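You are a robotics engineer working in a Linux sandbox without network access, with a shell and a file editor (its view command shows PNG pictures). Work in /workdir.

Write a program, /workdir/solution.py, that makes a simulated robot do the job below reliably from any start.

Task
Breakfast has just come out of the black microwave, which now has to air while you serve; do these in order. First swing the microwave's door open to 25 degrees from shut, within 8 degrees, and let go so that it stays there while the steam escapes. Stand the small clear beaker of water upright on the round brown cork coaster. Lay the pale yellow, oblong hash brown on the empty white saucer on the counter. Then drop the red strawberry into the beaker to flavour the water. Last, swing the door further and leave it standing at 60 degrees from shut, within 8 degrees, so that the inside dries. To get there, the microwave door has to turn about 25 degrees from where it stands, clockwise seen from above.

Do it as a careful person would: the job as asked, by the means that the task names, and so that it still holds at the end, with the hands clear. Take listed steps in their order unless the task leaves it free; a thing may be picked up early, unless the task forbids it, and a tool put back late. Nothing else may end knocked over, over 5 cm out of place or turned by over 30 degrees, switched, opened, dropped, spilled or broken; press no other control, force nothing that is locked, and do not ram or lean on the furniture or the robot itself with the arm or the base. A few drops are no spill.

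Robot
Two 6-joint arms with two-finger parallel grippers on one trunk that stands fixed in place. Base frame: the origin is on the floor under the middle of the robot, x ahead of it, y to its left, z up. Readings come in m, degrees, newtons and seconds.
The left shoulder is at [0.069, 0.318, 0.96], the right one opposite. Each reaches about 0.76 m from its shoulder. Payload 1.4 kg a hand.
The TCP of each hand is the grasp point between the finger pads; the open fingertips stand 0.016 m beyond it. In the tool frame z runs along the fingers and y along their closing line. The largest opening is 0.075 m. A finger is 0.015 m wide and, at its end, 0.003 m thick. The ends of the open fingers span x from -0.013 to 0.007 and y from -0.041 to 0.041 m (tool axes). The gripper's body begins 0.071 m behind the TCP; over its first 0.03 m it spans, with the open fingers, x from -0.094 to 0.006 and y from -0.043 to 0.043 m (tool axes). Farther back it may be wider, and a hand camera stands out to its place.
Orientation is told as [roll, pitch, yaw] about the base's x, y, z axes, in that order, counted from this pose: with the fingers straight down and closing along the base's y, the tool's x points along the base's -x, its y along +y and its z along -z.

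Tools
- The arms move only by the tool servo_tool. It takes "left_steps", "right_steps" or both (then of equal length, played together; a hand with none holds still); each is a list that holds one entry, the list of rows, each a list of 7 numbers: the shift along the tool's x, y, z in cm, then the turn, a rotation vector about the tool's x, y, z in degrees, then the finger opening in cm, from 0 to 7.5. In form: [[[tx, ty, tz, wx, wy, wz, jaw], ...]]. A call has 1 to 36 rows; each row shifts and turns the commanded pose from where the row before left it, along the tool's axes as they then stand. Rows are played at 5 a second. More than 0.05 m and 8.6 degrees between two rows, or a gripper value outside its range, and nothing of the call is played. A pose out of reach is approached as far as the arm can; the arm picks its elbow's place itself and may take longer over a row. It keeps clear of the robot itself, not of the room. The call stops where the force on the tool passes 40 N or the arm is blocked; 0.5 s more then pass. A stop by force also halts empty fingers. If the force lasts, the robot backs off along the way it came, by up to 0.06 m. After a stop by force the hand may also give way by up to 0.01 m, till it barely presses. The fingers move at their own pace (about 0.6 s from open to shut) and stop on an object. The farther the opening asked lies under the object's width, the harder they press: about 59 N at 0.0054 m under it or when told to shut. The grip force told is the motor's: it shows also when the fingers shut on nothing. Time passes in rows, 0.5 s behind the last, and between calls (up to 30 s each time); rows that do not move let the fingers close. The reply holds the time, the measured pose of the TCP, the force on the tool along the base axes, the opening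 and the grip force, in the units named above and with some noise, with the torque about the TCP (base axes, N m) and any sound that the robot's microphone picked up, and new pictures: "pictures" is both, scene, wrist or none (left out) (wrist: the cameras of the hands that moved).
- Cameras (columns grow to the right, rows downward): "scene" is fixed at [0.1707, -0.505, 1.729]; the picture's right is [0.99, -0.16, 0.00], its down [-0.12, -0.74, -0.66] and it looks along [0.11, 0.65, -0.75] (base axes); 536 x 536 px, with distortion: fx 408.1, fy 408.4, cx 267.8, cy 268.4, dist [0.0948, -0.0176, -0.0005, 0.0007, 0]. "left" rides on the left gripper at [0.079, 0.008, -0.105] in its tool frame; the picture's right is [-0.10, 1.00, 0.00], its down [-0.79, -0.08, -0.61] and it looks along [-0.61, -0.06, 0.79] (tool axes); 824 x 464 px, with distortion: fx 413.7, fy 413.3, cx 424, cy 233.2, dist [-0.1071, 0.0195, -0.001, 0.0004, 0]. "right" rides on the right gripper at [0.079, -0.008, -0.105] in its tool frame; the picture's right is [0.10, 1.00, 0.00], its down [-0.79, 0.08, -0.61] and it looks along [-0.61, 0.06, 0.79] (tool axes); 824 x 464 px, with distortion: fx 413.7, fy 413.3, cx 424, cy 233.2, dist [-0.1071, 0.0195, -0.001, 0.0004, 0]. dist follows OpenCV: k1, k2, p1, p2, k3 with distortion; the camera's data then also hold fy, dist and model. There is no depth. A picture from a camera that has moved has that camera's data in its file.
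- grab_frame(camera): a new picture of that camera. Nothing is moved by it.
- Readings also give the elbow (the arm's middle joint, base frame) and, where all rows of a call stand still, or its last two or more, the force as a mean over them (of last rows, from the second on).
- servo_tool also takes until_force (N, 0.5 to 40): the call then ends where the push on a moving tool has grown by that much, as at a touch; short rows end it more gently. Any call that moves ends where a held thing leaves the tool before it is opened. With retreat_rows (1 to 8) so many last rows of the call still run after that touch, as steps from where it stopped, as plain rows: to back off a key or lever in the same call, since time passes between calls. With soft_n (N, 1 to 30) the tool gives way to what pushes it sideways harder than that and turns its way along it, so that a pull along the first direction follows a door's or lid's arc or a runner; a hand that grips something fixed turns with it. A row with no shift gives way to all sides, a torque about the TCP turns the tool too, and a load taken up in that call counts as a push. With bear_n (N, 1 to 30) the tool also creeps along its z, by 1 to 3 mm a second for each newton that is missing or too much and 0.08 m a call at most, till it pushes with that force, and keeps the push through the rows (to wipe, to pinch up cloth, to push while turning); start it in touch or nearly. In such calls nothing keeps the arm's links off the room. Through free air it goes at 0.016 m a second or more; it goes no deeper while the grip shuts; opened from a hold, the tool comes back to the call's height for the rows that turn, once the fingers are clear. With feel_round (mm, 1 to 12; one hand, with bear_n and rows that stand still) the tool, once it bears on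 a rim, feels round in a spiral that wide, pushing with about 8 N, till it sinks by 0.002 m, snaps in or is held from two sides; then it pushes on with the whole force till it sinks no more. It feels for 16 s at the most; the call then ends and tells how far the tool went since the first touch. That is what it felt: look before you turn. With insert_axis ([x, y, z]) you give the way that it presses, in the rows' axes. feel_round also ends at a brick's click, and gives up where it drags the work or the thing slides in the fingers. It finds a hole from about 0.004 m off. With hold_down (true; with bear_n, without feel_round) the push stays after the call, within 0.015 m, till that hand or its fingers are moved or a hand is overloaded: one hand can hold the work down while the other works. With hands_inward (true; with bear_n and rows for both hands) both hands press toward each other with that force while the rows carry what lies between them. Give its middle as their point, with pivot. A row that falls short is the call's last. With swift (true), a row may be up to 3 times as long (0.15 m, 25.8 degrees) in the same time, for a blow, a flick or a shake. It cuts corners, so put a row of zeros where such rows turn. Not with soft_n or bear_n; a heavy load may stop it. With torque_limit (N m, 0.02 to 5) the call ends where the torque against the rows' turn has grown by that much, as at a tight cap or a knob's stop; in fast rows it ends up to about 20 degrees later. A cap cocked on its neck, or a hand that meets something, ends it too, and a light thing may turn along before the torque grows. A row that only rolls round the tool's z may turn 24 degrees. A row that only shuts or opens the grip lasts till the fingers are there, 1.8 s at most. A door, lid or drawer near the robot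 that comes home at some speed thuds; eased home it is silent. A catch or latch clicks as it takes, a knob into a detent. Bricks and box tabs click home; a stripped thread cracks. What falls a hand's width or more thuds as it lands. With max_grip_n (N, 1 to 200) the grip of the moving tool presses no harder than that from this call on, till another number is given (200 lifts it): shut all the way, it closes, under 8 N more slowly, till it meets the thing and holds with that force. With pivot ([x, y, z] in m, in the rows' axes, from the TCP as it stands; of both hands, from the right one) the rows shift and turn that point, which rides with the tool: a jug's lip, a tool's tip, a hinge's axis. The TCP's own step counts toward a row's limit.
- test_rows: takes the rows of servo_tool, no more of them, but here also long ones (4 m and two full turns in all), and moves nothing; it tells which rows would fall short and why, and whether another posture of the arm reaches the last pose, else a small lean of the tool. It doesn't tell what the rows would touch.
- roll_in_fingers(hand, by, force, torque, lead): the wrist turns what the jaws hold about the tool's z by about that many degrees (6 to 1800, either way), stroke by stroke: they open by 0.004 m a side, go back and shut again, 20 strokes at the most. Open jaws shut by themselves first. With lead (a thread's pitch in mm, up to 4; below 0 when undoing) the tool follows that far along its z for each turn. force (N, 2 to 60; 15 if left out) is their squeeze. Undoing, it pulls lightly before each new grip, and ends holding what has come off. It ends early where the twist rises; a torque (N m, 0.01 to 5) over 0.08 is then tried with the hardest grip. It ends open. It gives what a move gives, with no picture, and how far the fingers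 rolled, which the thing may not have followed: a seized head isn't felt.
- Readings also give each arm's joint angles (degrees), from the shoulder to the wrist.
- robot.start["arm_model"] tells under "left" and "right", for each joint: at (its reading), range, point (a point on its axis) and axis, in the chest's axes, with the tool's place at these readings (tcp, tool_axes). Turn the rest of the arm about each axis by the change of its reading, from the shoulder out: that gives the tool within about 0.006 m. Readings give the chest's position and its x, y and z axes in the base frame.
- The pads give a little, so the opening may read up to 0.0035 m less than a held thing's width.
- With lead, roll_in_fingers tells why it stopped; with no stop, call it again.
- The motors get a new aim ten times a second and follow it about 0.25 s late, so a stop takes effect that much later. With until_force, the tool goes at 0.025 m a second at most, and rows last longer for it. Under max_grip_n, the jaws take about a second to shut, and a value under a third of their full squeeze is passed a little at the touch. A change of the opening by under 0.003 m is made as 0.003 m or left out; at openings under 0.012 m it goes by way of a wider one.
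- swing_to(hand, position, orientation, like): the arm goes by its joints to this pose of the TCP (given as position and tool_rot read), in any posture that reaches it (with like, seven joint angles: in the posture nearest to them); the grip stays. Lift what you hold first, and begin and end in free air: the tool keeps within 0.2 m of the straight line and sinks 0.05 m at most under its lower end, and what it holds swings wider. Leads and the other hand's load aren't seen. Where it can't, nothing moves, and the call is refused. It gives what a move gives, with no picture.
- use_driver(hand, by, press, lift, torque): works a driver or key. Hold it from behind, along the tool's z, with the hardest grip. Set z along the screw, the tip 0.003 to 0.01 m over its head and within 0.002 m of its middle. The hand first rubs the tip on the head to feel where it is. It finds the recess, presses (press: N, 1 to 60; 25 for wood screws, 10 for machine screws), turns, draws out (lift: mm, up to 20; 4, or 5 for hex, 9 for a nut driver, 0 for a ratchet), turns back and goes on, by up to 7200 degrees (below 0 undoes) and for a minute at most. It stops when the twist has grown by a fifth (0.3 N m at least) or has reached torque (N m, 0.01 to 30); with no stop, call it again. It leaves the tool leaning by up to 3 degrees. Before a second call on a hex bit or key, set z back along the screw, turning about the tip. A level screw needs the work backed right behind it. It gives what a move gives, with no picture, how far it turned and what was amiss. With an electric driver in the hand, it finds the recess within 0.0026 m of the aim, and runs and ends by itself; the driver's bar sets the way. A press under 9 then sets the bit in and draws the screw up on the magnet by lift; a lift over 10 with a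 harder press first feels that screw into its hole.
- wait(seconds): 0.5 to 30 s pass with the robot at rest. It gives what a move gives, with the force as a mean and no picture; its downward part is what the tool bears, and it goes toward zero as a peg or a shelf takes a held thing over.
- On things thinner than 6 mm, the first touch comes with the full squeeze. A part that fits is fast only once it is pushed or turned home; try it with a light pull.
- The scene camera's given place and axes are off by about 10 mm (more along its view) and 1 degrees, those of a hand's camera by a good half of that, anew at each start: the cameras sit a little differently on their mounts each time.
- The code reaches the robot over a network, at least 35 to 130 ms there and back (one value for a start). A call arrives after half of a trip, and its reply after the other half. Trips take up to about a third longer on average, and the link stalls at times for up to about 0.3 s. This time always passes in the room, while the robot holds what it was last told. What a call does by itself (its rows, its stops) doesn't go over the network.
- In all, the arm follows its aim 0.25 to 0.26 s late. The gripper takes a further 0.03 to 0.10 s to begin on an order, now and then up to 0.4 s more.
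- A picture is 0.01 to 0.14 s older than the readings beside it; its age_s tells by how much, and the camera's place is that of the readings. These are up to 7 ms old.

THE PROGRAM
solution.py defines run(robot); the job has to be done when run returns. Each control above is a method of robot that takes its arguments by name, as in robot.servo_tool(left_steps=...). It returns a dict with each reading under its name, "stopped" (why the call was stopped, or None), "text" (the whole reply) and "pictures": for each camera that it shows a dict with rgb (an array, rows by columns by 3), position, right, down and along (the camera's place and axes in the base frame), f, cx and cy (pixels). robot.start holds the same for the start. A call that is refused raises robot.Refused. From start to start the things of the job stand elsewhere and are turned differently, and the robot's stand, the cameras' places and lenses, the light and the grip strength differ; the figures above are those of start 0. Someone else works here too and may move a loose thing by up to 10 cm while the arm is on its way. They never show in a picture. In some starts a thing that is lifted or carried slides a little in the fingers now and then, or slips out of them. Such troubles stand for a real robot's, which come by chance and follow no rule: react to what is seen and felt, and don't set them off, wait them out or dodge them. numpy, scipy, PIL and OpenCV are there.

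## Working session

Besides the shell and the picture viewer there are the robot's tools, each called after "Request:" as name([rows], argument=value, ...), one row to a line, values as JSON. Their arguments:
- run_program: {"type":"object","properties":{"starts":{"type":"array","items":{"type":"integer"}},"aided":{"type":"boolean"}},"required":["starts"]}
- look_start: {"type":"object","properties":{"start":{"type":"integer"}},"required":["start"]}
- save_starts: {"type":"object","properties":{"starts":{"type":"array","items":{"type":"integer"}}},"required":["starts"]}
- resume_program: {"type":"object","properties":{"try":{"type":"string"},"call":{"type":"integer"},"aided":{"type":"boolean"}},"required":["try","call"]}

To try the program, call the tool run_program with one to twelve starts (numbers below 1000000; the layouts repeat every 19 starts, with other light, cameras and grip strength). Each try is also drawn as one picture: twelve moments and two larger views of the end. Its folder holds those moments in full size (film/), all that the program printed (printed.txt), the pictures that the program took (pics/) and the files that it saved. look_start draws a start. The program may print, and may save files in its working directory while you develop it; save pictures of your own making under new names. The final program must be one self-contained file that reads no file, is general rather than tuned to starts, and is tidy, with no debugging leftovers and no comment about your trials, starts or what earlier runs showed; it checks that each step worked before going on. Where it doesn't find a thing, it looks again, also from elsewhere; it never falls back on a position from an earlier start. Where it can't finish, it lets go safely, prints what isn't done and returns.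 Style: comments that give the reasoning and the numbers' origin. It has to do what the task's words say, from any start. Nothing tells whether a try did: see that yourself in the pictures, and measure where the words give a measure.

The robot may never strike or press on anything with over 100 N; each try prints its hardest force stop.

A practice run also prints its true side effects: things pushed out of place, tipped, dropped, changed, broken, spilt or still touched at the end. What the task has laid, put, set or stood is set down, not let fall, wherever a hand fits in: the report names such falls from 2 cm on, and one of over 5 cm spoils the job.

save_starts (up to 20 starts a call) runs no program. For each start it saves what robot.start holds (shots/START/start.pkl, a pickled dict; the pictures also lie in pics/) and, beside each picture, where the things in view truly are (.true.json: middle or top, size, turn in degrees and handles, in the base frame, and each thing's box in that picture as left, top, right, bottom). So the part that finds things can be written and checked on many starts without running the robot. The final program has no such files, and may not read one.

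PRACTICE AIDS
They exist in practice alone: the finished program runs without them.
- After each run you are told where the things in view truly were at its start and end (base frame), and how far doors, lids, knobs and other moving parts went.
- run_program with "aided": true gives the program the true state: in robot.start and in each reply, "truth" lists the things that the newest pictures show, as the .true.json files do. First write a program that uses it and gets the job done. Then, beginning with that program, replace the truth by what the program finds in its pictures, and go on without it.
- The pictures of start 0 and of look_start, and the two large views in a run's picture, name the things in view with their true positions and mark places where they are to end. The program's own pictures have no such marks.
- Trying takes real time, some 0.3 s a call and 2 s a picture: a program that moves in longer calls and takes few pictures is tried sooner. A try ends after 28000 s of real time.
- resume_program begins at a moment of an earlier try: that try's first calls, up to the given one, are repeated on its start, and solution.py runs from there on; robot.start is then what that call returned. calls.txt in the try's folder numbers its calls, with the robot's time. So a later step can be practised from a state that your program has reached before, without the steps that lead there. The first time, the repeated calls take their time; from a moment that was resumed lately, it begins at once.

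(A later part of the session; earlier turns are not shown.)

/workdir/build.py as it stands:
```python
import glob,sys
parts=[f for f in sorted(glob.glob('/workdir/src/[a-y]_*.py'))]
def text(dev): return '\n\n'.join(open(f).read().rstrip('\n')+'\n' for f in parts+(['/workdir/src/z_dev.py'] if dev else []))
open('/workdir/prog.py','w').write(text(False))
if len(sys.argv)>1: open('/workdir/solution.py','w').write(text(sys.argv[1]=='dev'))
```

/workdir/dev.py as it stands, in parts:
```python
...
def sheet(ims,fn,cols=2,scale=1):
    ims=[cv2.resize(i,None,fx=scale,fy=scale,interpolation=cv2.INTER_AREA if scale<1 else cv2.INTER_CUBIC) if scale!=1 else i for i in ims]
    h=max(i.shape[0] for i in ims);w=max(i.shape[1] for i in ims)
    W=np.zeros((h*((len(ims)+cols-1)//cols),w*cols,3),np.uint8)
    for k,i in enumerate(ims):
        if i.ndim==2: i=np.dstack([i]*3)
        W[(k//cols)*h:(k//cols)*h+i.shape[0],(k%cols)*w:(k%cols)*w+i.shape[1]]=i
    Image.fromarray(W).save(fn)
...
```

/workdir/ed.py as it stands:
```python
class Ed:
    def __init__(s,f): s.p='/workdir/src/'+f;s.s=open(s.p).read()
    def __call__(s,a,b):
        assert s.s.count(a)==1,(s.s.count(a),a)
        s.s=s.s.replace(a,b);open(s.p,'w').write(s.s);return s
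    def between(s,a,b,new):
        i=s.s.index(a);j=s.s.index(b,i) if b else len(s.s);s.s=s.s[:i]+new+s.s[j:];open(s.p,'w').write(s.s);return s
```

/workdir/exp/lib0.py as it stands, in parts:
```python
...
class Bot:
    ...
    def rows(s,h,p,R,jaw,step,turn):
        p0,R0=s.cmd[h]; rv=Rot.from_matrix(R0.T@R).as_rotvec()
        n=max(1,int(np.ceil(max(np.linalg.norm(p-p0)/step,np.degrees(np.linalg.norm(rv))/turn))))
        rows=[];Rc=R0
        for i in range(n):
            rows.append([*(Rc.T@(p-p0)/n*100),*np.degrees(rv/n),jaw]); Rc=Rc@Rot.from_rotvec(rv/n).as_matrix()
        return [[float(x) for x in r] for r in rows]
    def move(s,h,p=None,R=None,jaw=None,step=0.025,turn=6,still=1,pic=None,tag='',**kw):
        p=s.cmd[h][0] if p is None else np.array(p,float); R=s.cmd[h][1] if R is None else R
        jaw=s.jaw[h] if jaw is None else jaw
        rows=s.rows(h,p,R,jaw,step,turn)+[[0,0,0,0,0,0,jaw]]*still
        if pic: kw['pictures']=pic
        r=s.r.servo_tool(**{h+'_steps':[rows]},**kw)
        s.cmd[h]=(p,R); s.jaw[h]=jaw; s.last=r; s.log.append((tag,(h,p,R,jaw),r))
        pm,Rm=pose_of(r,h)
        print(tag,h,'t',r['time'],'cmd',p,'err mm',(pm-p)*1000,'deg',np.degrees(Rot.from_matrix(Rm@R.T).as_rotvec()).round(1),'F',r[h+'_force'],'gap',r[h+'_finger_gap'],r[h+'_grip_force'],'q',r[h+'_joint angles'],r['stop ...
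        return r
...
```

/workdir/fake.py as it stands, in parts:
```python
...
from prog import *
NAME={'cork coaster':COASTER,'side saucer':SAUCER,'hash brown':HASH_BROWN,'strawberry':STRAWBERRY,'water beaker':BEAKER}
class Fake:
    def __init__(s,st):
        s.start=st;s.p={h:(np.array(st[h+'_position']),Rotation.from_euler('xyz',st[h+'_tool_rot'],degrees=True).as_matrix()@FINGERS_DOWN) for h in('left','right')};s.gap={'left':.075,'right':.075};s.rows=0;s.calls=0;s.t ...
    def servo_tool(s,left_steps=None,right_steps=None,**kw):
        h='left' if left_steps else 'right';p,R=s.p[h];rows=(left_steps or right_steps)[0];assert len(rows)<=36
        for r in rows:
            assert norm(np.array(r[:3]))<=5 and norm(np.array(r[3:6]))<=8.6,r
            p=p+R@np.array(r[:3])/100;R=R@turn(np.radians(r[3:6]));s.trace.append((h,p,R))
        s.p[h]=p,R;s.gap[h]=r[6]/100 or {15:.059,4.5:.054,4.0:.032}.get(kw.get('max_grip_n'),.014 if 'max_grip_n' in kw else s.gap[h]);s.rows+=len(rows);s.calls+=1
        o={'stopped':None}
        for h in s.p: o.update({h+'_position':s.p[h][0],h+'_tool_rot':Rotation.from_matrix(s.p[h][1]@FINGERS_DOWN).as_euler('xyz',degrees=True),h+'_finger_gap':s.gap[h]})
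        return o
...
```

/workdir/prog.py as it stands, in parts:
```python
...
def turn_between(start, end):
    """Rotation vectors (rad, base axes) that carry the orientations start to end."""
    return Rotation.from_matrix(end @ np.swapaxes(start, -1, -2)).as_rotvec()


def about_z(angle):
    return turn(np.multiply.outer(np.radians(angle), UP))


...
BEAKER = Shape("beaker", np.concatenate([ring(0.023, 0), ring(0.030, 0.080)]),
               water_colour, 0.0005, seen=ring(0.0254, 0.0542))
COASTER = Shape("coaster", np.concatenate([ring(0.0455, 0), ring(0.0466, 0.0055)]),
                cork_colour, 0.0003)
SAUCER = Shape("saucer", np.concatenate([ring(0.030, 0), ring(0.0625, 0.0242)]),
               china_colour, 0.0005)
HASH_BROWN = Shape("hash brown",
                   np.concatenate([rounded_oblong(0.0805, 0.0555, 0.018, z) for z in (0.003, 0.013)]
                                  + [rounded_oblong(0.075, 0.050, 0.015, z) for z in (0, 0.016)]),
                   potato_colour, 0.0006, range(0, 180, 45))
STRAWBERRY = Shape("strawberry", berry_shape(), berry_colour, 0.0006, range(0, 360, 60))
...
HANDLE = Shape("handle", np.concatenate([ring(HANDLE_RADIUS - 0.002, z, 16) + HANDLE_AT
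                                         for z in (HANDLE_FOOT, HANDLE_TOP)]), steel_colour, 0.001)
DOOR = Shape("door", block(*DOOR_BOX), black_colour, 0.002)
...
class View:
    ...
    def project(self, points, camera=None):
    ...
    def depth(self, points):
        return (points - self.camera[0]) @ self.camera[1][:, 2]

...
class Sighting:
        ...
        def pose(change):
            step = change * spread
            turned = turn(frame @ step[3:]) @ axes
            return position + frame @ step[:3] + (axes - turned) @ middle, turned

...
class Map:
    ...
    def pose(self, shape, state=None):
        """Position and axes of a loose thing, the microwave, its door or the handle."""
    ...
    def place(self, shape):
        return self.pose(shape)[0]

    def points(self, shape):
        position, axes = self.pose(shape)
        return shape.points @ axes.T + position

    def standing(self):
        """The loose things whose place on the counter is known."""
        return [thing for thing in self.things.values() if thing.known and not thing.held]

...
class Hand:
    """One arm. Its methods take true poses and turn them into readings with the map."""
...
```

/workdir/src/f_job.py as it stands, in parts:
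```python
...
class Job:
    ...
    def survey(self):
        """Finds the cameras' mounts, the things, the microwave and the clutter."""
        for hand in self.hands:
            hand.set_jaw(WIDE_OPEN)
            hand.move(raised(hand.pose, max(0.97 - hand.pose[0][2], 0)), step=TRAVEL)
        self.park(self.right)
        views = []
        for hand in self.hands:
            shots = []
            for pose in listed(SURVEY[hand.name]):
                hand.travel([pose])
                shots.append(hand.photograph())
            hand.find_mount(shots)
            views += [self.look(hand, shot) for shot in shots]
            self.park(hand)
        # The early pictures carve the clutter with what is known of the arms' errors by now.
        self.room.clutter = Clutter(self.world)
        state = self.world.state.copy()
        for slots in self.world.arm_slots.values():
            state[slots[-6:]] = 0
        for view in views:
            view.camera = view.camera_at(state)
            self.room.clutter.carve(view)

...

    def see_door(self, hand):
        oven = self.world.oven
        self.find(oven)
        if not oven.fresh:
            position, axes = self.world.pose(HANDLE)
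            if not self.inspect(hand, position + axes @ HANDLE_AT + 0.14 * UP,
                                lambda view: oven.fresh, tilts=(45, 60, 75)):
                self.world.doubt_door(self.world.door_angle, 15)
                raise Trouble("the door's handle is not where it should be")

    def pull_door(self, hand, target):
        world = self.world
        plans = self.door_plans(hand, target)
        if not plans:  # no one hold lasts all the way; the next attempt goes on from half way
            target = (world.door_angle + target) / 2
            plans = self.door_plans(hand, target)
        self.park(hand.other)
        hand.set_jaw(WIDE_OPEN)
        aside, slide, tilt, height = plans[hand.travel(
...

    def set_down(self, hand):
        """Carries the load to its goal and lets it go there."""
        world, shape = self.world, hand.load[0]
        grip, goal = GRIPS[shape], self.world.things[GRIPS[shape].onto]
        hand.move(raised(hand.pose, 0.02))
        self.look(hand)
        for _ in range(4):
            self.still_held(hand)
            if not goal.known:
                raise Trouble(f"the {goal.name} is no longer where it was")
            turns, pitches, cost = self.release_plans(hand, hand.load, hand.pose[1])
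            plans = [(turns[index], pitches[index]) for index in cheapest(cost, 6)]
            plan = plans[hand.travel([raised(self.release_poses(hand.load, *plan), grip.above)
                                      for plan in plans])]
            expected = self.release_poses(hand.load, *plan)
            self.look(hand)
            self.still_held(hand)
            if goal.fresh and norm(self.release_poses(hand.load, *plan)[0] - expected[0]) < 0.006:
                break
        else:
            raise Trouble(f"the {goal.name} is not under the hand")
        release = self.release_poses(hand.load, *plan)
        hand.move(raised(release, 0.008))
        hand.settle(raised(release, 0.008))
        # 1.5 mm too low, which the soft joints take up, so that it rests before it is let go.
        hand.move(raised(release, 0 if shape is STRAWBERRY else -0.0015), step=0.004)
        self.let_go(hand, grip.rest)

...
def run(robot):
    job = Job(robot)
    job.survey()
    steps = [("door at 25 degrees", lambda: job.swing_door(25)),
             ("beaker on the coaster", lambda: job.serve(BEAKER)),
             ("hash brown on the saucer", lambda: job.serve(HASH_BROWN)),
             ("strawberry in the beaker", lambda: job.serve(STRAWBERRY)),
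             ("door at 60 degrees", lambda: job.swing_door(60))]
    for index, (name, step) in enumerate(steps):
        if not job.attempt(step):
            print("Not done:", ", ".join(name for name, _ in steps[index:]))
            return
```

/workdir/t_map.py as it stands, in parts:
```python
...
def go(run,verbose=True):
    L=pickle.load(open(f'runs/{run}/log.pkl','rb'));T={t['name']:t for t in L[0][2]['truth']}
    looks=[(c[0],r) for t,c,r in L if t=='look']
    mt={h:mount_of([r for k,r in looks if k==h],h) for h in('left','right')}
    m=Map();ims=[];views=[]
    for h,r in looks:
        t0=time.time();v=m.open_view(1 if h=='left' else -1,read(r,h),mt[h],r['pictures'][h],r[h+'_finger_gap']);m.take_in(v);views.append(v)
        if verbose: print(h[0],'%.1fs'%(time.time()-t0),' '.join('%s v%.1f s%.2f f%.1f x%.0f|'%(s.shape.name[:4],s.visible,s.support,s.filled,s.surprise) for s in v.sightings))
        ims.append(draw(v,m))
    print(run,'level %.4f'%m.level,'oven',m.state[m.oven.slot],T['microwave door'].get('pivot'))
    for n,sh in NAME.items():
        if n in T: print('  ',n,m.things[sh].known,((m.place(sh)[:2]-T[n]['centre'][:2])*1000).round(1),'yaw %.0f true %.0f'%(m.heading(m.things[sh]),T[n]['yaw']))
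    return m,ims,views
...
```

```bash
cd /workdir && df -h . | tail -1
cat > src/z_dev.py <<'EOF'
# ------------------------------------------------------------ development logging (not final)
import pickle, time, traceback
np.set_printoptions(precision=4, suppress=True, linewidth=200)
_LOG = []; _F = None; _T = {}; _N = [0]; _JOB = []
_NAME = {'cork coaster': COASTER, 'side saucer': SAUCER, 'hash brown': HASH_BROWN, 'strawberry': STRAWBERRY, 'water beaker': BEAKER}
def _log(*a):
    print(*a, file=_F, flush=True)
class _Proxy:
    def __init__(s, r): s.r = r; s.start = r.start; s.Refused = r.Refused; s.n = 0; s.note(r.start)
    def note(s, r):
        for t in r.get('truth') or []: _T[t['name']] = t
    def servo_tool(s, **kw):
        h = 'left' if 'left_steps' in kw else 'right'; rows = np.array(kw[h + '_steps'][0])
        r = s.r.servo_tool(**kw); s.n += 1; s.note(r); _LOG.append((kw, r))
        extra = [l for l in r['text'].split('\n') if not l.startswith(('left', 'right', 'time', 'chest', 'truth'))]
        hand = [x for x in _JOB[0].hands if x.name == h][0]
        p = np.array(r[h + '_position'])
        _log(' #%d t%.1f %s n%d jaw%.1f' % (s.n, r['time'], h[0], len(rows), rows[-1, 6]), p, 'err', ((p - hand.command[0] + hand.lag[3:]) * 1000).round(1), 'F', r[h + '_force'], 'gap', r[h + '_finger_gap'], r[h + '_grip_force'],
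             {k: v for k, v in kw.items() if 'steps' not in k and k != 'pictures'} or '', r['stopped'] or '', ' / '.join(extra)[:200])
        return r
def _draw(view, m, held):
    im = np.array(view.picture['rgb']).copy()
    for sh in [t.shape for t in m.standing()] + ([HANDLE, DOOR] if m.oven.known else []):
        P = m.points(sh)
        if view.depth(P).min() > .02: cv2.polylines(im, [(cv2.convexHull(view.project(P).astype(np.float32)) * 16).astype(np.int32)], True, (0, 255, 255), 1, cv2.LINE_AA, 4)
    for s in view.sightings + held:
        for e in s.edges: cv2.circle(im, tuple(int(x) for x in e * 16), 20, (255, 0, 255) if s in held else (0, 255, 0), -1, cv2.LINE_AA, 4)
    cv2.drawContours(im, cv2.findContours((view.free < .5).astype('uint8'), cv2.RETR_LIST, cv2.CHAIN_APPROX_SIMPLE)[0], -1, (255, 0, 0), 1)
    cv2.putText(im, str(_N[0]), (5, 25), 0, .9, (255, 255, 0), 2)
    cv2.imwrite('ov_%02d.jpg' % _N[0], im[..., ::-1], [1, 88])
_look = Job.look
def _look2(self, hand, shot=None):
    view = _look(self, hand, shot); m = self.world; _N[0] += 1
    held = [view.held] if hasattr(view, 'held') else []
    _draw(view, m, held)
    err = {sh: ((m.place(sh)[:2] - _T[n]['centre'][:2] - (about_z(_T[n]['yaw'])[:2, 0] * .0046 if sh is STRAWBERRY else 0)) * 1000).round().astype(int).tolist() for n, sh in _NAME.items() if n in _T}
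    _log('LOOK', _N[0], hand.name[0], 'lev %.4f door %.1f' % (m.level, m.door_angle), ' '.join('%s v%.1f s%.2f f%.1f x%.0f%s|' % (s.shape.name[:4], s.visible, s.support, s.filled, s.surprise, err.get(s.shape, '')) for s in view.sightings),
         'LOST ' + str([t.name for t in m.things.values() if not t.known]) if not all(t.known for t in m.things.values()) else '',
         'HELD %s %s rot %s %s' % (hand.load[0].name, (hand.load[1] * 1000).round(1), np.degrees(turn_between(np.eye(3), hand.pose[1] @ hand.load[2])).round(), 'v%.1f s%.2f' % (held[0].visible, held[0].support) if held else 'unseen') if hand.load else '')
    return view
Job.look = _look2
def _wrap(cls, name, show=lambda a: ''):
    f = getattr(cls, name)
    def g(self, *a, **k):
        _log('>>', name, show(a))
        try: return f(self, *a, **k)
        except Trouble as t: _log('!!', name, t); raise
    setattr(cls, name, g)
for _n in ('pull_door', 'set_down', 'let_go', 'inspect', 'see_door'): _wrap(Job, _n)
_wrap(Job, 'pick_up', lambda a: a[0].name)
_la = Job.load_after
_sj = Hand.set_jaw
def _sj2(self, o, **k):
    if o == 0 or self.jaw == 0:
        p, R = self.pose; y = R[:, 1]
        _log('JAW', o, self.name, 'true', p, 'h%.0f t%.0f lean%.0f' % (np.degrees(np.arctan2(-y[0], y[1])), np.degrees(np.arccos(-R[2, 2])), np.degrees(np.arcsin(y[2]))), 'z-level %.4f' % (p[2] - self.world.level))
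    return _sj(self, o, **k)
Hand.set_jaw = _sj2
_init = Job.__init__
def _init2(self, robot):
    _init(self, robot); _JOB[:] = [self]
Job.__init__ = _init2
_run = run
def run(robot):
    global _F
    _F = open('log.txt', 'w'); _LOG.clear(); _N[0] = 0; _T.clear(); t0 = time.time()
    try: _run(_Proxy(robot))
    except Exception:
        _log(traceback.format_exc()); print('CRASH', traceback.format_exc()[-300:])
    finally:
        for kw, r in [(None, robot.start)] + _LOG:
            for c in (r.get('pictures') or {}).values():
                if not isinstance(c['rgb'], bytes): c['rgb'] = cv2.imencode('.png', np.array(c['rgb']))[1].tobytes()
        pickle.dump((robot.start, _LOG), open('log.pkl', 'wb')); _log('END %.0fs' % (time.time() - t0)); _F.close()
EOF
cat > ov.py <<'EOF'
"""ov.py RUN n n n ... -> v/a.png"""
import sys,glob
from dev import *
run=glob.glob('runs/'+sys.argv[1]+'*')[0];ns=sys.argv[2:]
cols=3 if len(ns)>6 else 2
sheet([cv2.imread('%s/ov_%02d.jpg'%(run,int(n)))[...,::-1] for n in ns],'v/a.png',cols,.58 if cols==3 else .8)
EOF
python build.py dev
```

```text
/dev/vda        252G  1.8G   80G   3% /
```

Request:
run_program(starts=[0], aided=true)

```text
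start 0: the program ran to its end; ended at 167 s after 102 calls; force stops 0; side effects: none; picture: runs/004_start0/film.png
truly, at the start (base frame, m): microwave door middle [0.493, 0.626, 1.006], turned to -0.0 degrees (shut 0.0, open 100.0); water beaker middle [0.429, -0.019, 0.89], turned -106.0 degrees; cork coaster middle [0.36, 0.124, 0.853], turned -176.0 degrees; hash brown middle [0.453, 0.154, 0.858], turned 3.0 degrees; side saucer middle [0.397, 0.317, 0.863], turned -88.0 degrees; strawberry middle [0.53, -0.042, 0.865], turned 39.0 degrees; funnel middle [0.611, -0.273, 0.97], turned -90.0 degrees; toothpick canister middle [0.385, 0.865, 0.925], turned -90.0 degrees; microwave stop button middle [0.477, 0.399, 0.901], slid to -0.0 (shut 0.0, open 0.002); microwave start button middle [0.477, 0.355, 0.901], slid to -0.0 (shut 0.0, open 0.002); microwave time dial middle [0.468, 0.377, 1.012], turned to 0.0 degrees (shut 0.0, open 330.0); serving board middle [0.689, -0.184, 0.97], turned -90.0 degrees; serving board middle [0.689, -0.152, 0.963], turned -90.0 degrees; jute shopping bag middle [0.414, -0.68, 0.805], turned -90.0 degrees; board rack middle [0.689, -0.104, 0.915], turned -90.0 degrees; serving board middle [0.689, -0.12, 0.985], turned -90.0 degrees
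truly, at the end (base frame, m): microwave door middle [0.414, 0.637, 1.006], turned to 23.8 degrees (shut 0.0, open 100.0); water beaker middle [0.429, -0.019, 0.89], turned -106.0 degrees; cork coaster middle [0.36, 0.124, 0.853], turned -176.0 degrees; hash brown middle [0.453, 0.154, 0.858], turned 3.0 degrees; side saucer middle [0.397, 0.317, 0.863], turned -88.0 degrees; strawberry middle [0.53, -0.042, 0.865], turned 39.0 degrees; stone coaster middle [0.567, 0.065, 0.91], turned -90.0 degrees; stone coaster middle [0.568, 0.065, 0.899], turned -90.0 degrees; stone coaster middle [0.567, 0.067, 0.888], turned -90.0 degrees; stone coaster middle [0.567, 0.067, 0.877], turned -90.0 degrees; stone coaster middle [0.568, 0.064, 0.866], turned -90.0 degrees; stone coaster middle [0.57, 0.064, 0.855], turned -90.0 degrees; microwave time dial middle [0.468, 0.377, 1.012], turned to 0.0 degrees (shut 0.0, open 330.0); microwave start button middle [0.477, 0.355, 0.901], slid to -0.0 (shut 0.0, open 0.002); microwave stop button middle [0.477, 0.399, 0.901], slid to -0.0 (shut 0.0, open 0.002); serving board middle [0.689, -0.056, 0.961], turned -90.0 degrees
truly, parts that move: microwave door turns from 0 (shut) to 100 (open) degrees: -0 at the start, -0 to 23.8 on the way, 23.8 at the end; microwave stop button slides from 0 (shut) to 2 (open) mm: -0 at the start, -0 to -0 on the way, -0 at the end; microwave start button slides from 0 (shut) to 2 (open) mm: -0 at the start, -0 to -0 on the way, -0 at the end; microwave time dial turns from 0 (shut) to 330 (open) degrees: 0 at the start, 0 to 0 on the way, 0 at the end; microwave turntable turns from 0 (shut) to 90 (open) degrees: 0 at the start, 0 to 0 on the way, 0 at the end
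Trying again: the beaker has been moved
Trying again: the beaker has been moved
Trying again: the beaker is not in front of the hand
Trying again: the beaker is not in front of the hand
Trying again: the beaker is not in front of the hand
Not done: beaker on the coaster, hash brown on the saucer, strawberry in the beaker, door at 60 degrees
```

```bash
cd /workdir && ls && wc -l src/*
```

```text
build.py
chk.py
col.py
dbg.py
dev.py
ed.py
err.py
err2.py
err3.py
exp
fake.py
fing.py
ov.py
pics
pose.py
poses.pkl
prog.py
runs
shape.py
shapes.pkl
shots
solution.py
src
start0
summ.py
t_b.py
t_cl.py
t_map.py
t_sc.py
v
  191 src/a_geom.py
  378 src/b_vision.py
  290 src/c_map.py
  169 src/d_room.py
  224 src/e_hand.py
  454 src/f_job.py
   74 src/z_dev.py
 1780 total
```

```bash
cd /workdir && cat src/f_job.py
```

```text
# ---------------------------------------------------------------------------------- job

@dataclass
class Grip:
    """How a thing is taken and where it goes."""
    pinch: tuple  # the point of the tool that comes to lie over the thing's origin,
    height: float  # this high, or as much higher as keeps the fingertips off the counter
    width: float  # the opening on the thing
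    opening: float  # the opening on the way to it
    force: float
    hover: float  # from this far back the fingertips pass over it
    onto: Shape  # what it is put on or in
    rest: float  # the height of its foot over the counter when it is let go
    above: float  # how much higher it arrives, to clear the rim of its goal
    # The holds to choose from, the best of each first: the hand's heading from the thing's,
    # a skew added to that, tilt, lean, and a shift along the thing.
    turns: tuple
    skews: tuple
    tilts: tuple
    leans: tuple = (0,)
    shifts: tuple = (0,)


TIP_CLEARANCE = 0.003  # of the fingertips over the counter: twice the error left after looking
GRIPS = {
    # Held well above its centre of mass, the beaker hangs upright by itself.
    BEAKER: Grip(pinch=(0, 0, 0), height=0.056, width=0.059, opening=WIDE_OPEN, force=15, hover=0.075,
                 onto=COASTER, rest=COASTER.height, above=0.016,
                 turns=tuple(range(0, 360, 12)), skews=(0,), tilts=(30, 20, 10, 40, 48)),
    # Soft food keeps a dent from 7 N on. Both are taken across, where they are widest.
    HASH_BROWN: Grip(pinch=(0, 0, 0.010), height=0.008, width=0.054, opening=0.068, force=4.5, hover=0.036,
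                     onto=SAUCER, rest=0.007, above=0.03,
                     turns=(0, 180), skews=(0, 8, -8, 16, -16),
                     tilts=(10, 0, 5, 15, 20, 25, 30, 38, 46, -5, -10, -20),
                     leans=(0, 6, -6), shifts=(0, 0.01, -0.01)),
    STRAWBERRY: Grip(pinch=(-0.002, 0, 0.006), height=0.0155, width=0.032, opening=0.055, force=4.0,
                     hover=0.045, onto=BEAKER, rest=COASTER.height + BEAKER.height + 0.001, above=0.014,
                     turns=(0, 180), skews=(0, 12, -12, 24, -24, 36, -36),
                     tilts=(10, 0, 20, 30, 40, 48, -10), leans=(0, 10, -10, 18, -18)),
}

# Poses (x, y, z, heading, tilt) in front of the counter and 0.2 m above it. From the first
# ones the cameras see the whole worktop and the microwave; at the others an arm waits.
SURVEY = {"left": ((0.25, 0.36, 1.05, 15, 30), (0.25, 0.32, 1.04, 0, 16),
                   (0.28, 0.20, 1.05, -10, 14), (0.28, 0.05, 1.05, -30, 16)),
          "right": ((0.28, -0.15, 1.05, 20, 14), (0.28, 0.0, 1.05, 30, 20), (0.28, -0.02, 1.04, 0, 22))}
PARKING = {"left": ((0.24, 0.31, 1.04, 0, 18), (0.24, 0.25, 1.05, -15, 18)),
           "right": ((0.24, -0.26, 1.04, 10, 18), (0.24, -0.21, 1.05, 20, 18))}
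ATTEMPTS = 5


def listed(poses):
    return [(np.array(pose[:3]), hand_axes(*pose[3:])) for pose in poses]


def cheapest(cost, count):
    """Indices of the count lowest finite costs."""
    order = np.argsort(cost)[:count]
    return order[np.isfinite(cost[order])]


class Job:
    def __init__(self, robot):
        self.world = Map()
        self.room = Room(self.world)
        self.left, self.right = self.hands = [Hand(robot, name, self.room) for name in ("left", "right")]
        self.left.other, self.right.other = self.right, self.left

    # -------------------------------------------------------------------------- looking

    def look(self, hand, shot=None):
        """Takes a picture and updates the map and the pose of what the hand holds."""
        read, picture, gap = shot or hand.photograph()
        view = self.world.open_view(hand.side, read, hand.mount, picture, gap)
        if hand.load:
            self.check_load(hand, view)
        self.world.take_in(view)
        if self.room.clutter and not hand.load and len(view.sightings) > 1:
            self.room.clutter.carve(view)
        return view

    def survey(self):
        """Finds the cameras' mounts, the things, the microwave and the clutter."""
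        for hand in self.hands:
            hand.set_jaw(WIDE_OPEN)
            hand.move(raised(hand.pose, max(0.97 - hand.pose[0][2], 0)), step=TRAVEL)
        self.park(self.right)
        views = []
        for hand in self.hands:
            shots = []
            for pose in listed(SURVEY[hand.name]):
                hand.travel([pose])
                shots.append(hand.photograph())
            hand.find_mount(shots)
            views += [self.look(hand, shot) for shot in shots]
            self.park(hand)
        # The early pictures carve the clutter with what is known of the arms' errors by now.
        self.room.clutter = Clutter(self.world)
        state = self.world.state.copy()
        for slots in self.world.arm_slots.values():
            state[slots[-6:]] = 0
        for view in views:
            view.camera = view.camera_at(state)
            self.room.clutter.carve(view)

    def park(self, hand):
        spots = listed(PARKING[hand.name])
        if min(way_length(hand.pose, spot) for spot in spots) > 0.03:
            hand.travel(spots)

    def viewpoints(self, hand, point, tilts):
        """Reachable poses, the best first, that point the fingers at the point from afar."""
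        heading, tilt, distance = grid(range(-100, 101, 20), tilts, (0.10, 0.14, 0.19))
        axes = hand_axes(heading, tilt)
        position = point - distance[:, None] * axes[..., 2]
        cost = hand.strain(position, axes) + 3 * way_length(hand.pose, (position, axes))
        return [(position[index], axes[index]) for index in cheapest(cost, 60)]

    def inspect(self, hand, point, found, tilts=(5, 20, 35), views=3):
        """Looks at the point from different sides till found(view) holds."""
        self.park(hand.other)
        poses = self.viewpoints(hand, point, tilts)
        for _ in range(views):
            if not poses:
                break
            taken = poses[hand.travel(poses[:6])]
            if found(self.look(hand)):
                return True
            poses = [pose for pose in poses if norm(turn_between(pose[1], taken[1])) > 0.55]
        return False

    def find(self, thing):
        """Makes sure that the map holds the thing, searching the worktop if it doesn't."""
        if thing.known:
            return
        last = self.world.place(thing.shape)
        if last[:2].any():
            hand = self.left if last[1] > 0 else self.right
            if self.inspect(hand, last, lambda view: thing.known):
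                return
        for hand in self.hands:
            self.park(hand.other)
            for shift in (0, 0.05):
                for position, axes in listed(SURVEY[hand.name]):
                    try:
                        hand.travel([(position + [shift, 0, 0], axes)])
                    except Trouble:
                        continue
                    self.look(hand)
                    if thing.known:
                        return
        raise Trouble(f"the {thing.name} is nowhere to be seen")

    # ------------------------------------------------------------------------- the door

    def handle_poses(self, angle, aside, tilt, height):
        """Tool poses on the handle; aside is 0 when facing the door, 90 from its free edge."""
        hinge, _ = self.world.pose(OVEN)
        heading = self.world.heading(self.world.oven) - angle
        position = hinge + about_z(heading) @ HANDLE_AT + np.multiply.outer(height, UP)
        return position, hand_axes(heading + aside, tilt)

    def door_plans(self, hand, target):
        """Ways to hold the handle from the door's angle to the target, the best first."""
        aside, slide, tilt, height = grid(range(-20, 111, 10), range(-30, 31, 15),
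                                          (55, 65, 75, 85), (0.14, 0.17, 0.195))
        # The round bar lets the hand slide about it, but the less the better.
        cost = (slide / 30) ** 2 + ((tilt - 80) / 40) ** 2
        start = self.world.door_angle
        if start < 5:  # the catch is pulled open best from straight in front
            cost += (aside / 50) ** 2
        for share, back in ((0, 0), (1, 0), (0.5, 0), (0, 0.06), (1, 0.05)):
            live = np.isfinite(cost)
            angle = start + share * (target - start)
            poses = self.handle_poses(np.full(live.sum(), angle), (aside + share * slide)[live],
                                      tilt[live], height[live])
            cost[live] += 0.4 * hand.strain(*backed_off(poses, back), gap=HANDLE_OPENING,
                                            without=[HANDLE], door_angles=angle)
        return [(aside[i], slide[i], tilt[i], height[i]) for i in cheapest(cost, 8)]

    def see_door(self, hand):
        oven = self.world.oven
        self.find(oven)
        if not oven.fresh:
            position, axes = self.world.pose(HANDLE)
            if not self.inspect(hand, position + axes @ HANDLE_AT + 0.14 * UP,
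                                lambda view: oven.fresh, tilts=(45, 60, 75)):
                self.world.doubt_door(self.world.door_angle, 15)
                raise Trouble("the door's handle is not where it should be")

    def pull_door(self, hand, target):
        world = self.world
        plans = self.door_plans(hand, target)
        if not plans:  # no one hold lasts all the way; the next attempt goes on from half way
            target = (world.door_angle + target) / 2
            plans = self.door_plans(hand, target)
        self.park(hand.other)
        hand.set_jaw(WIDE_OPEN)
        aside, slide, tilt, height = plans[hand.travel(
            [backed_off(self.handle_poses(world.door_angle, plan[0], *plan[2:]), 0.06) for plan in plans])]
        self.look(hand)
        if not world.oven.fresh:
            raise Trouble("the door's handle is not in front of the hand")
        hand.set_jaw(HANDLE_OPENING)
        start = world.door_angle
        on_handle = self.handle_poses(start, aside, tilt, height)
        hand.move(backed_off(on_handle, 0.025))
        hand.settle(backed_off(on_handle, 0.025), within=0.002)
        try:
            hand.move(on_handle, until_force=TOUCH_FORCE)
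            hand.set_jaw(0, max_grip_n=HANDLE_FORCE)
            if not 0.008 < hand.gap < 0.02:
                raise Trouble("the fingers missed the door's handle")
            shares = np.linspace(0, 1, int(abs(target - start) / 1.2) + 3)
            shares = 0.5 - 0.5 * np.cos(np.pi * shares)
            arc = self.handle_poses(start + shares * (target - start), aside + shares * slide,
                                    np.full(len(shares), tilt), np.full(len(shares), height))
            hand.play(*world.read_pose(hand.side, *arc))
        finally:
            # The door stands where the hand is now, unless the bar slipped out on the way.
            hinge, axes = world.pose(OVEN)
            reach = (hand.pose[0] - hinge) @ axes
            angle = np.degrees(np.arctan2(-reach[0], -reach[1]) - np.arctan2(-HANDLE_AT[0], -HANDLE_AT[1]))
            world.doubt_door(max(angle, 0), 2 if hand.gap > 0.008 else 15)
            hand.set_jaw(HANDLE_OPENING)
            hand.move(backed_off(hand.pose, 0.05))
            hand.set_jaw(WIDE_OPEN)
        self.look(hand)

    def swing_door(self, target):
        """One attempt; True once the door is seen to stand within 4 of the 8 degrees allowed."""
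        hand = self.left
        self.find(self.world.oven)
        if abs(self.world.door_angle - target) > 4:
            self.pull_door(hand, target)
        self.see_door(hand)
        return abs(self.world.door_angle - target) <= 4

    # ------------------------------------------------------------------ the loose things

    def grasp_poses(self, shape, turns, skews, tilts, leans, shifts):
        grip = GRIPS[shape]
        place, turned = self.world.pose(shape)
        axes = hand_axes(heading_of(turned) + turns + skews, tilts, leans)
        tips = block([-0.005, -grip.opening / 2, 0.016], [0.007, grip.opening / 2, 0.016]) - grip.pinch
        height = np.maximum(grip.height, TIP_CLEARANCE - (axes[..., 2, :] @ tips.T).min(axis=-1))
        return (place + np.multiply.outer(shifts, turned[:, 0]) + np.multiply.outer(height, UP)
                - axes @ grip.pinch), axes

    def load_after(self, shape, plan, pose):
        """How the thing lies in fingers that shut at the pose: centred and square to them."""
        turns, _, tilts, _, _ = plan
        position = (self.world.place(shape) - pose[0]) @ pose[1] * [1, 0, 1]
        return shape, position, hand_axes(turns, tilts).T

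    def release_poses(self, load, turns, pitches):
        """Tool poses that have the load level and centred at its goal, turned and pitched."""
        shape, position, axes = load
        grip = GRIPS[shape]
        middle = (shape.points.min(axis=0) + shape.points.max(axis=0)) / 2
        goal = self.world.place(grip.onto) * [1, 1, 0] + (self.world.level + grip.rest + middle[2]) * UP
        tool = about_z(turns) @ axes.T @ about_y(pitches)
        return goal - tool @ (position + axes @ middle), tool

    def release_plans(self, hand, load, now):
        """Turns, pitches and their costs for letting the load go; now: the tool's axes."""
        shape = load[0]
        grip = GRIPS[shape]
        swing, pitches = grid(range(-140, 141, 10), (0, -15, 15, -30, 30) if shape is STRAWBERRY else (0,))
        turns = heading_of(now @ load[2]) + swing
        poses = self.release_poses(load, turns, pitches)
        cost = 0.5 * (swing / 60) ** 2 + 0.3 * (pitches / 15) ** 2
        around = dict(gap=grip.width + 0.016, without=[shape, grip.onto])
        cost += hand.strain(*poses, load=load_spheres(*load), **around)
        for pose in (raised(poses, grip.above), backed_off(poses, max(grip.hover, 0.05))):
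            cost += 0.3 * hand.strain(*pose, load=np.zeros((0, 4)), **around)
        return turns, pitches, cost

    def grasp_plans(self, shape):
        """Pairs of a hand and a hold that allows a good release too, the best first."""
        grip, plans = GRIPS[shape], []
        holds = np.array(grid(grip.turns, grip.skews, grip.tilts, grip.leans, grip.shifts))
        _, skews, tilts, leans, shifts = holds
        poses = self.grasp_poses(shape, *holds)
        around = dict(gap=grip.opening, without=[shape, *self.under(shape)])
        for hand in self.hands:
            # The farthest skew, lean and shift each cost about as much as 0.015 less clearance.
            cost = ((tilts - grip.tilts[0]) / 30) ** 2 + 4 * ramp(-hand.side * self.world.place(shape)[1], 0, 0.4)
            for values, weight in ((skews, 2.5), (leans, 1.5), (shifts, 1.0)):
                cost += weight * (values / max(abs(values).max(), 1e-9)) ** 2
            for weight, pose in ((1, poses), (0.3, raised(poses, 0.02)), (0.3, backed_off(poses, grip.hover))):
                live = np.isfinite(cost)
                cost[live] += weight * hand.strain(pose[0][live], pose[1][live], **around)
            for index in cheapest(cost, 30):
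                pose = poses[0][index], poses[1][index]
                load = self.load_after(shape, holds[:, index], pose)
                total = cost[index] + self.release_plans(hand, load, pose[1])[2].min()
                if np.isfinite(total):
                    plans.append((total, hand, holds[:, index]))
        return [plan[1:] for plan in sorted(plans, key=lambda plan: plan[0])]

    def under(self, shape):
        """The dishes that the thing lies on."""
        return [COASTER, SAUCER] if self.world.things[shape].lift else []

    def pick_up(self, shape):
        """Takes the thing and returns the hand; looks twice on the way, for it may be moved."""
        world, grip, thing = self.world, GRIPS[shape], self.world.things[shape]
        self.find(thing)
        self.find(world.things[grip.onto])
        for hand in self.hands:  # the plans count on the idle arm being out of the way
            if hand.pose[0][1] * hand.side < 0.2:
                self.park(hand)
        plans = self.grasp_plans(shape)
        if not plans:
            self.inspect(self.left if world.place(shape)[1] > 0 else self.right, world.place(shape),
                         lambda view: False)
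            raise Trouble(f"no hand can take the {shape.name}")
        hand = plans[0][0]
        plans = [hold for taker, hold in plans if taker is hand][:6]
        self.park(hand.other)

        plan = plans[hand.travel([backed_off(self.grasp_poses(shape, *plan), grip.hover) for plan in plans])]
        hand.set_jaw(grip.opening)
        planned = grasp = self.grasp_poses(shape, *plan)
        try:
            for back, allowed in ((grip.hover / 2, 0.012), (0, 0.005), (0, 0.004)):
                self.look(hand)
                if not thing.fresh:
                    raise Trouble(f"the {shape.name} is not in front of the hand")
                planned, grasp = grasp, self.grasp_poses(shape, *plan)
                if norm(grasp[0] - planned[0]) > allowed or norm(turn_between(grasp[1], planned[1])) > 0.2:
                    raise Trouble(f"the {shape.name} has been moved")
                goal = backed_off(grasp, back)
                if way_length(hand.pose, goal) > 0.008:
                    hand.move(goal, until_force=TOUCH_FORCE)
                hand.settle(goal, within=0.001 if back else 0.0015)
            load = self.load_after(shape, plan, hand.pose)
            hand.set_jaw(0, max_grip_n=grip.force)
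            if not grip.width - 0.009 < hand.gap < grip.width + 0.012:
                raise Trouble(f"the fingers did not close on the {shape.name}")
        except Trouble:
            hand.set_jaw(grip.opening)
            depth = (planned[0] - hand.pose[0]) @ hand.pose[1][:, 2]
            hand.move(backed_off(hand.pose, max(grip.hover - depth, 0)))
            hand.set_jaw(WIDE_OPEN)
            raise
        hand.load = load
        thing.held = True
        return hand

    def check_load(self, hand, view):
        """Measures how the load lies in the fingers, and hides it from the map."""
        shape, position, axes = hand.load
        tcp, tool = hand.pose
        # It can slide along the pads and swing about the closing line. Water stays level.
        spread = np.array([0.006, 0.001, 0.006, 0.01, 0.01 if shape is BEAKER else 0.15, 0.01 if shape is BEAKER else 0.15])
        sighting = Sighting(view, shape, tcp + tool @ position,
                            np.eye(3) if shape is BEAKER else tool @ axes, spread, frame=tool, reach=18)
        if sighting.convincing(0.25, 0.6):
            hand.load = (shape, (sighting.position - tcp) @ tool,
                         axes if shape is BEAKER else tool.T @ sighting.axes)
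            view.held = sighting
        outline = view.cover(shape.points @ (tool @ hand.load[2]).T + tcp + tool @ hand.load[1])
        view.free = view.free * (1 - cv2.dilate(outline, np.ones((7, 7))))

    def still_held(self, hand):
        if hand.gap < GRIPS[hand.load[0]].width - 0.012:
            raise Trouble(f"the {hand.load[0].name} slipped out of the fingers")

    def let_go(self, hand, lift):
        """Opens, draws back and enters the load in the map at lift above the counter."""
        shape, position, axes = hand.load
        thing, grip = self.world.things[shape], GRIPS[shape]
        tcp, tool = hand.pose
        hand.load = None
        self.world.put(thing, tcp + tool @ position, heading_of(tool @ axes), 0.008)
        thing.lift = lift
        hand.set_jaw(min(grip.width + 0.016, WIDE_OPEN))
        hand.move(backed_off((tcp, tool), max(grip.hover, 0.05)))
        hand.set_jaw(WIDE_OPEN)

    def set_down(self, hand):
        """Carries the load to its goal and lets it go there."""
        world, shape = self.world, hand.load[0]
        grip, goal = GRIPS[shape], self.world.things[GRIPS[shape].onto]
        hand.move(raised(hand.pose, 0.02))
        self.look(hand)
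        for _ in range(4):
            self.still_held(hand)
            if not goal.known:
                raise Trouble(f"the {goal.name} is no longer where it was")
            turns, pitches, cost = self.release_plans(hand, hand.load, hand.pose[1])
            plans = [(turns[index], pitches[index]) for index in cheapest(cost, 6)]
            plan = plans[hand.travel([raised(self.release_poses(hand.load, *plan), grip.above)
                                      for plan in plans])]
            expected = self.release_poses(hand.load, *plan)
            self.look(hand)
            self.still_held(hand)
            if goal.fresh and norm(self.release_poses(hand.load, *plan)[0] - expected[0]) < 0.006:
                break
        else:
            raise Trouble(f"the {goal.name} is not under the hand")
        release = self.release_poses(hand.load, *plan)
        hand.move(raised(release, 0.008))
        hand.settle(raised(release, 0.008))
        # 1.5 mm too low, which the soft joints take up, so that it rests before it is let go.
        hand.move(raised(release, 0 if shape is STRAWBERRY else -0.0015), step=0.004)
        self.let_go(hand, grip.rest)

    def at_goal(self, shape):
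        world = self.world
        off = norm((world.place(shape) - world.place(GRIPS[shape].onto))[:2])
        return world.things[shape].known and off < 0.018

    def serve(self, shape):
        """One attempt; True once the thing is seen at its goal."""
        thing = self.world.things[shape]
        hand = self.pick_up(shape)
        self.set_down(hand)
        self.look(hand)
        if shape is STRAWBERRY:
            return True
        if not thing.fresh:
            self.inspect(hand, self.world.place(shape), lambda view: thing.fresh)
        return thing.fresh and self.at_goal(shape)

    def attempt(self, step):
        for _ in range(ATTEMPTS):
            try:
                if step():
                    return True
            except Trouble as trouble:
                print("Trying again:", trouble)
                if any(hand.load for hand in self.hands):
                    return False
        return False


HANDLE_OPENING, HANDLE_FORCE = 0.042, 40


def run(robot):
    job = Job(robot)
    job.survey()
    steps = [("door at 25 degrees", lambda: job.swing_door(25)),
             ("beaker on the coaster", lambda: job.serve(BEAKER)),
             ("hash brown on the saucer", lambda: job.serve(HASH_BROWN)),
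             ("strawberry in the beaker", lambda: job.serve(STRAWBERRY)),
             ("door at 60 degrees", lambda: job.swing_door(60))]
    for index, (name, step) in enumerate(steps):
        if not job.attempt(step):
            print("Not done:", ", ".join(name for name, _ in steps[index:]))
            return
```

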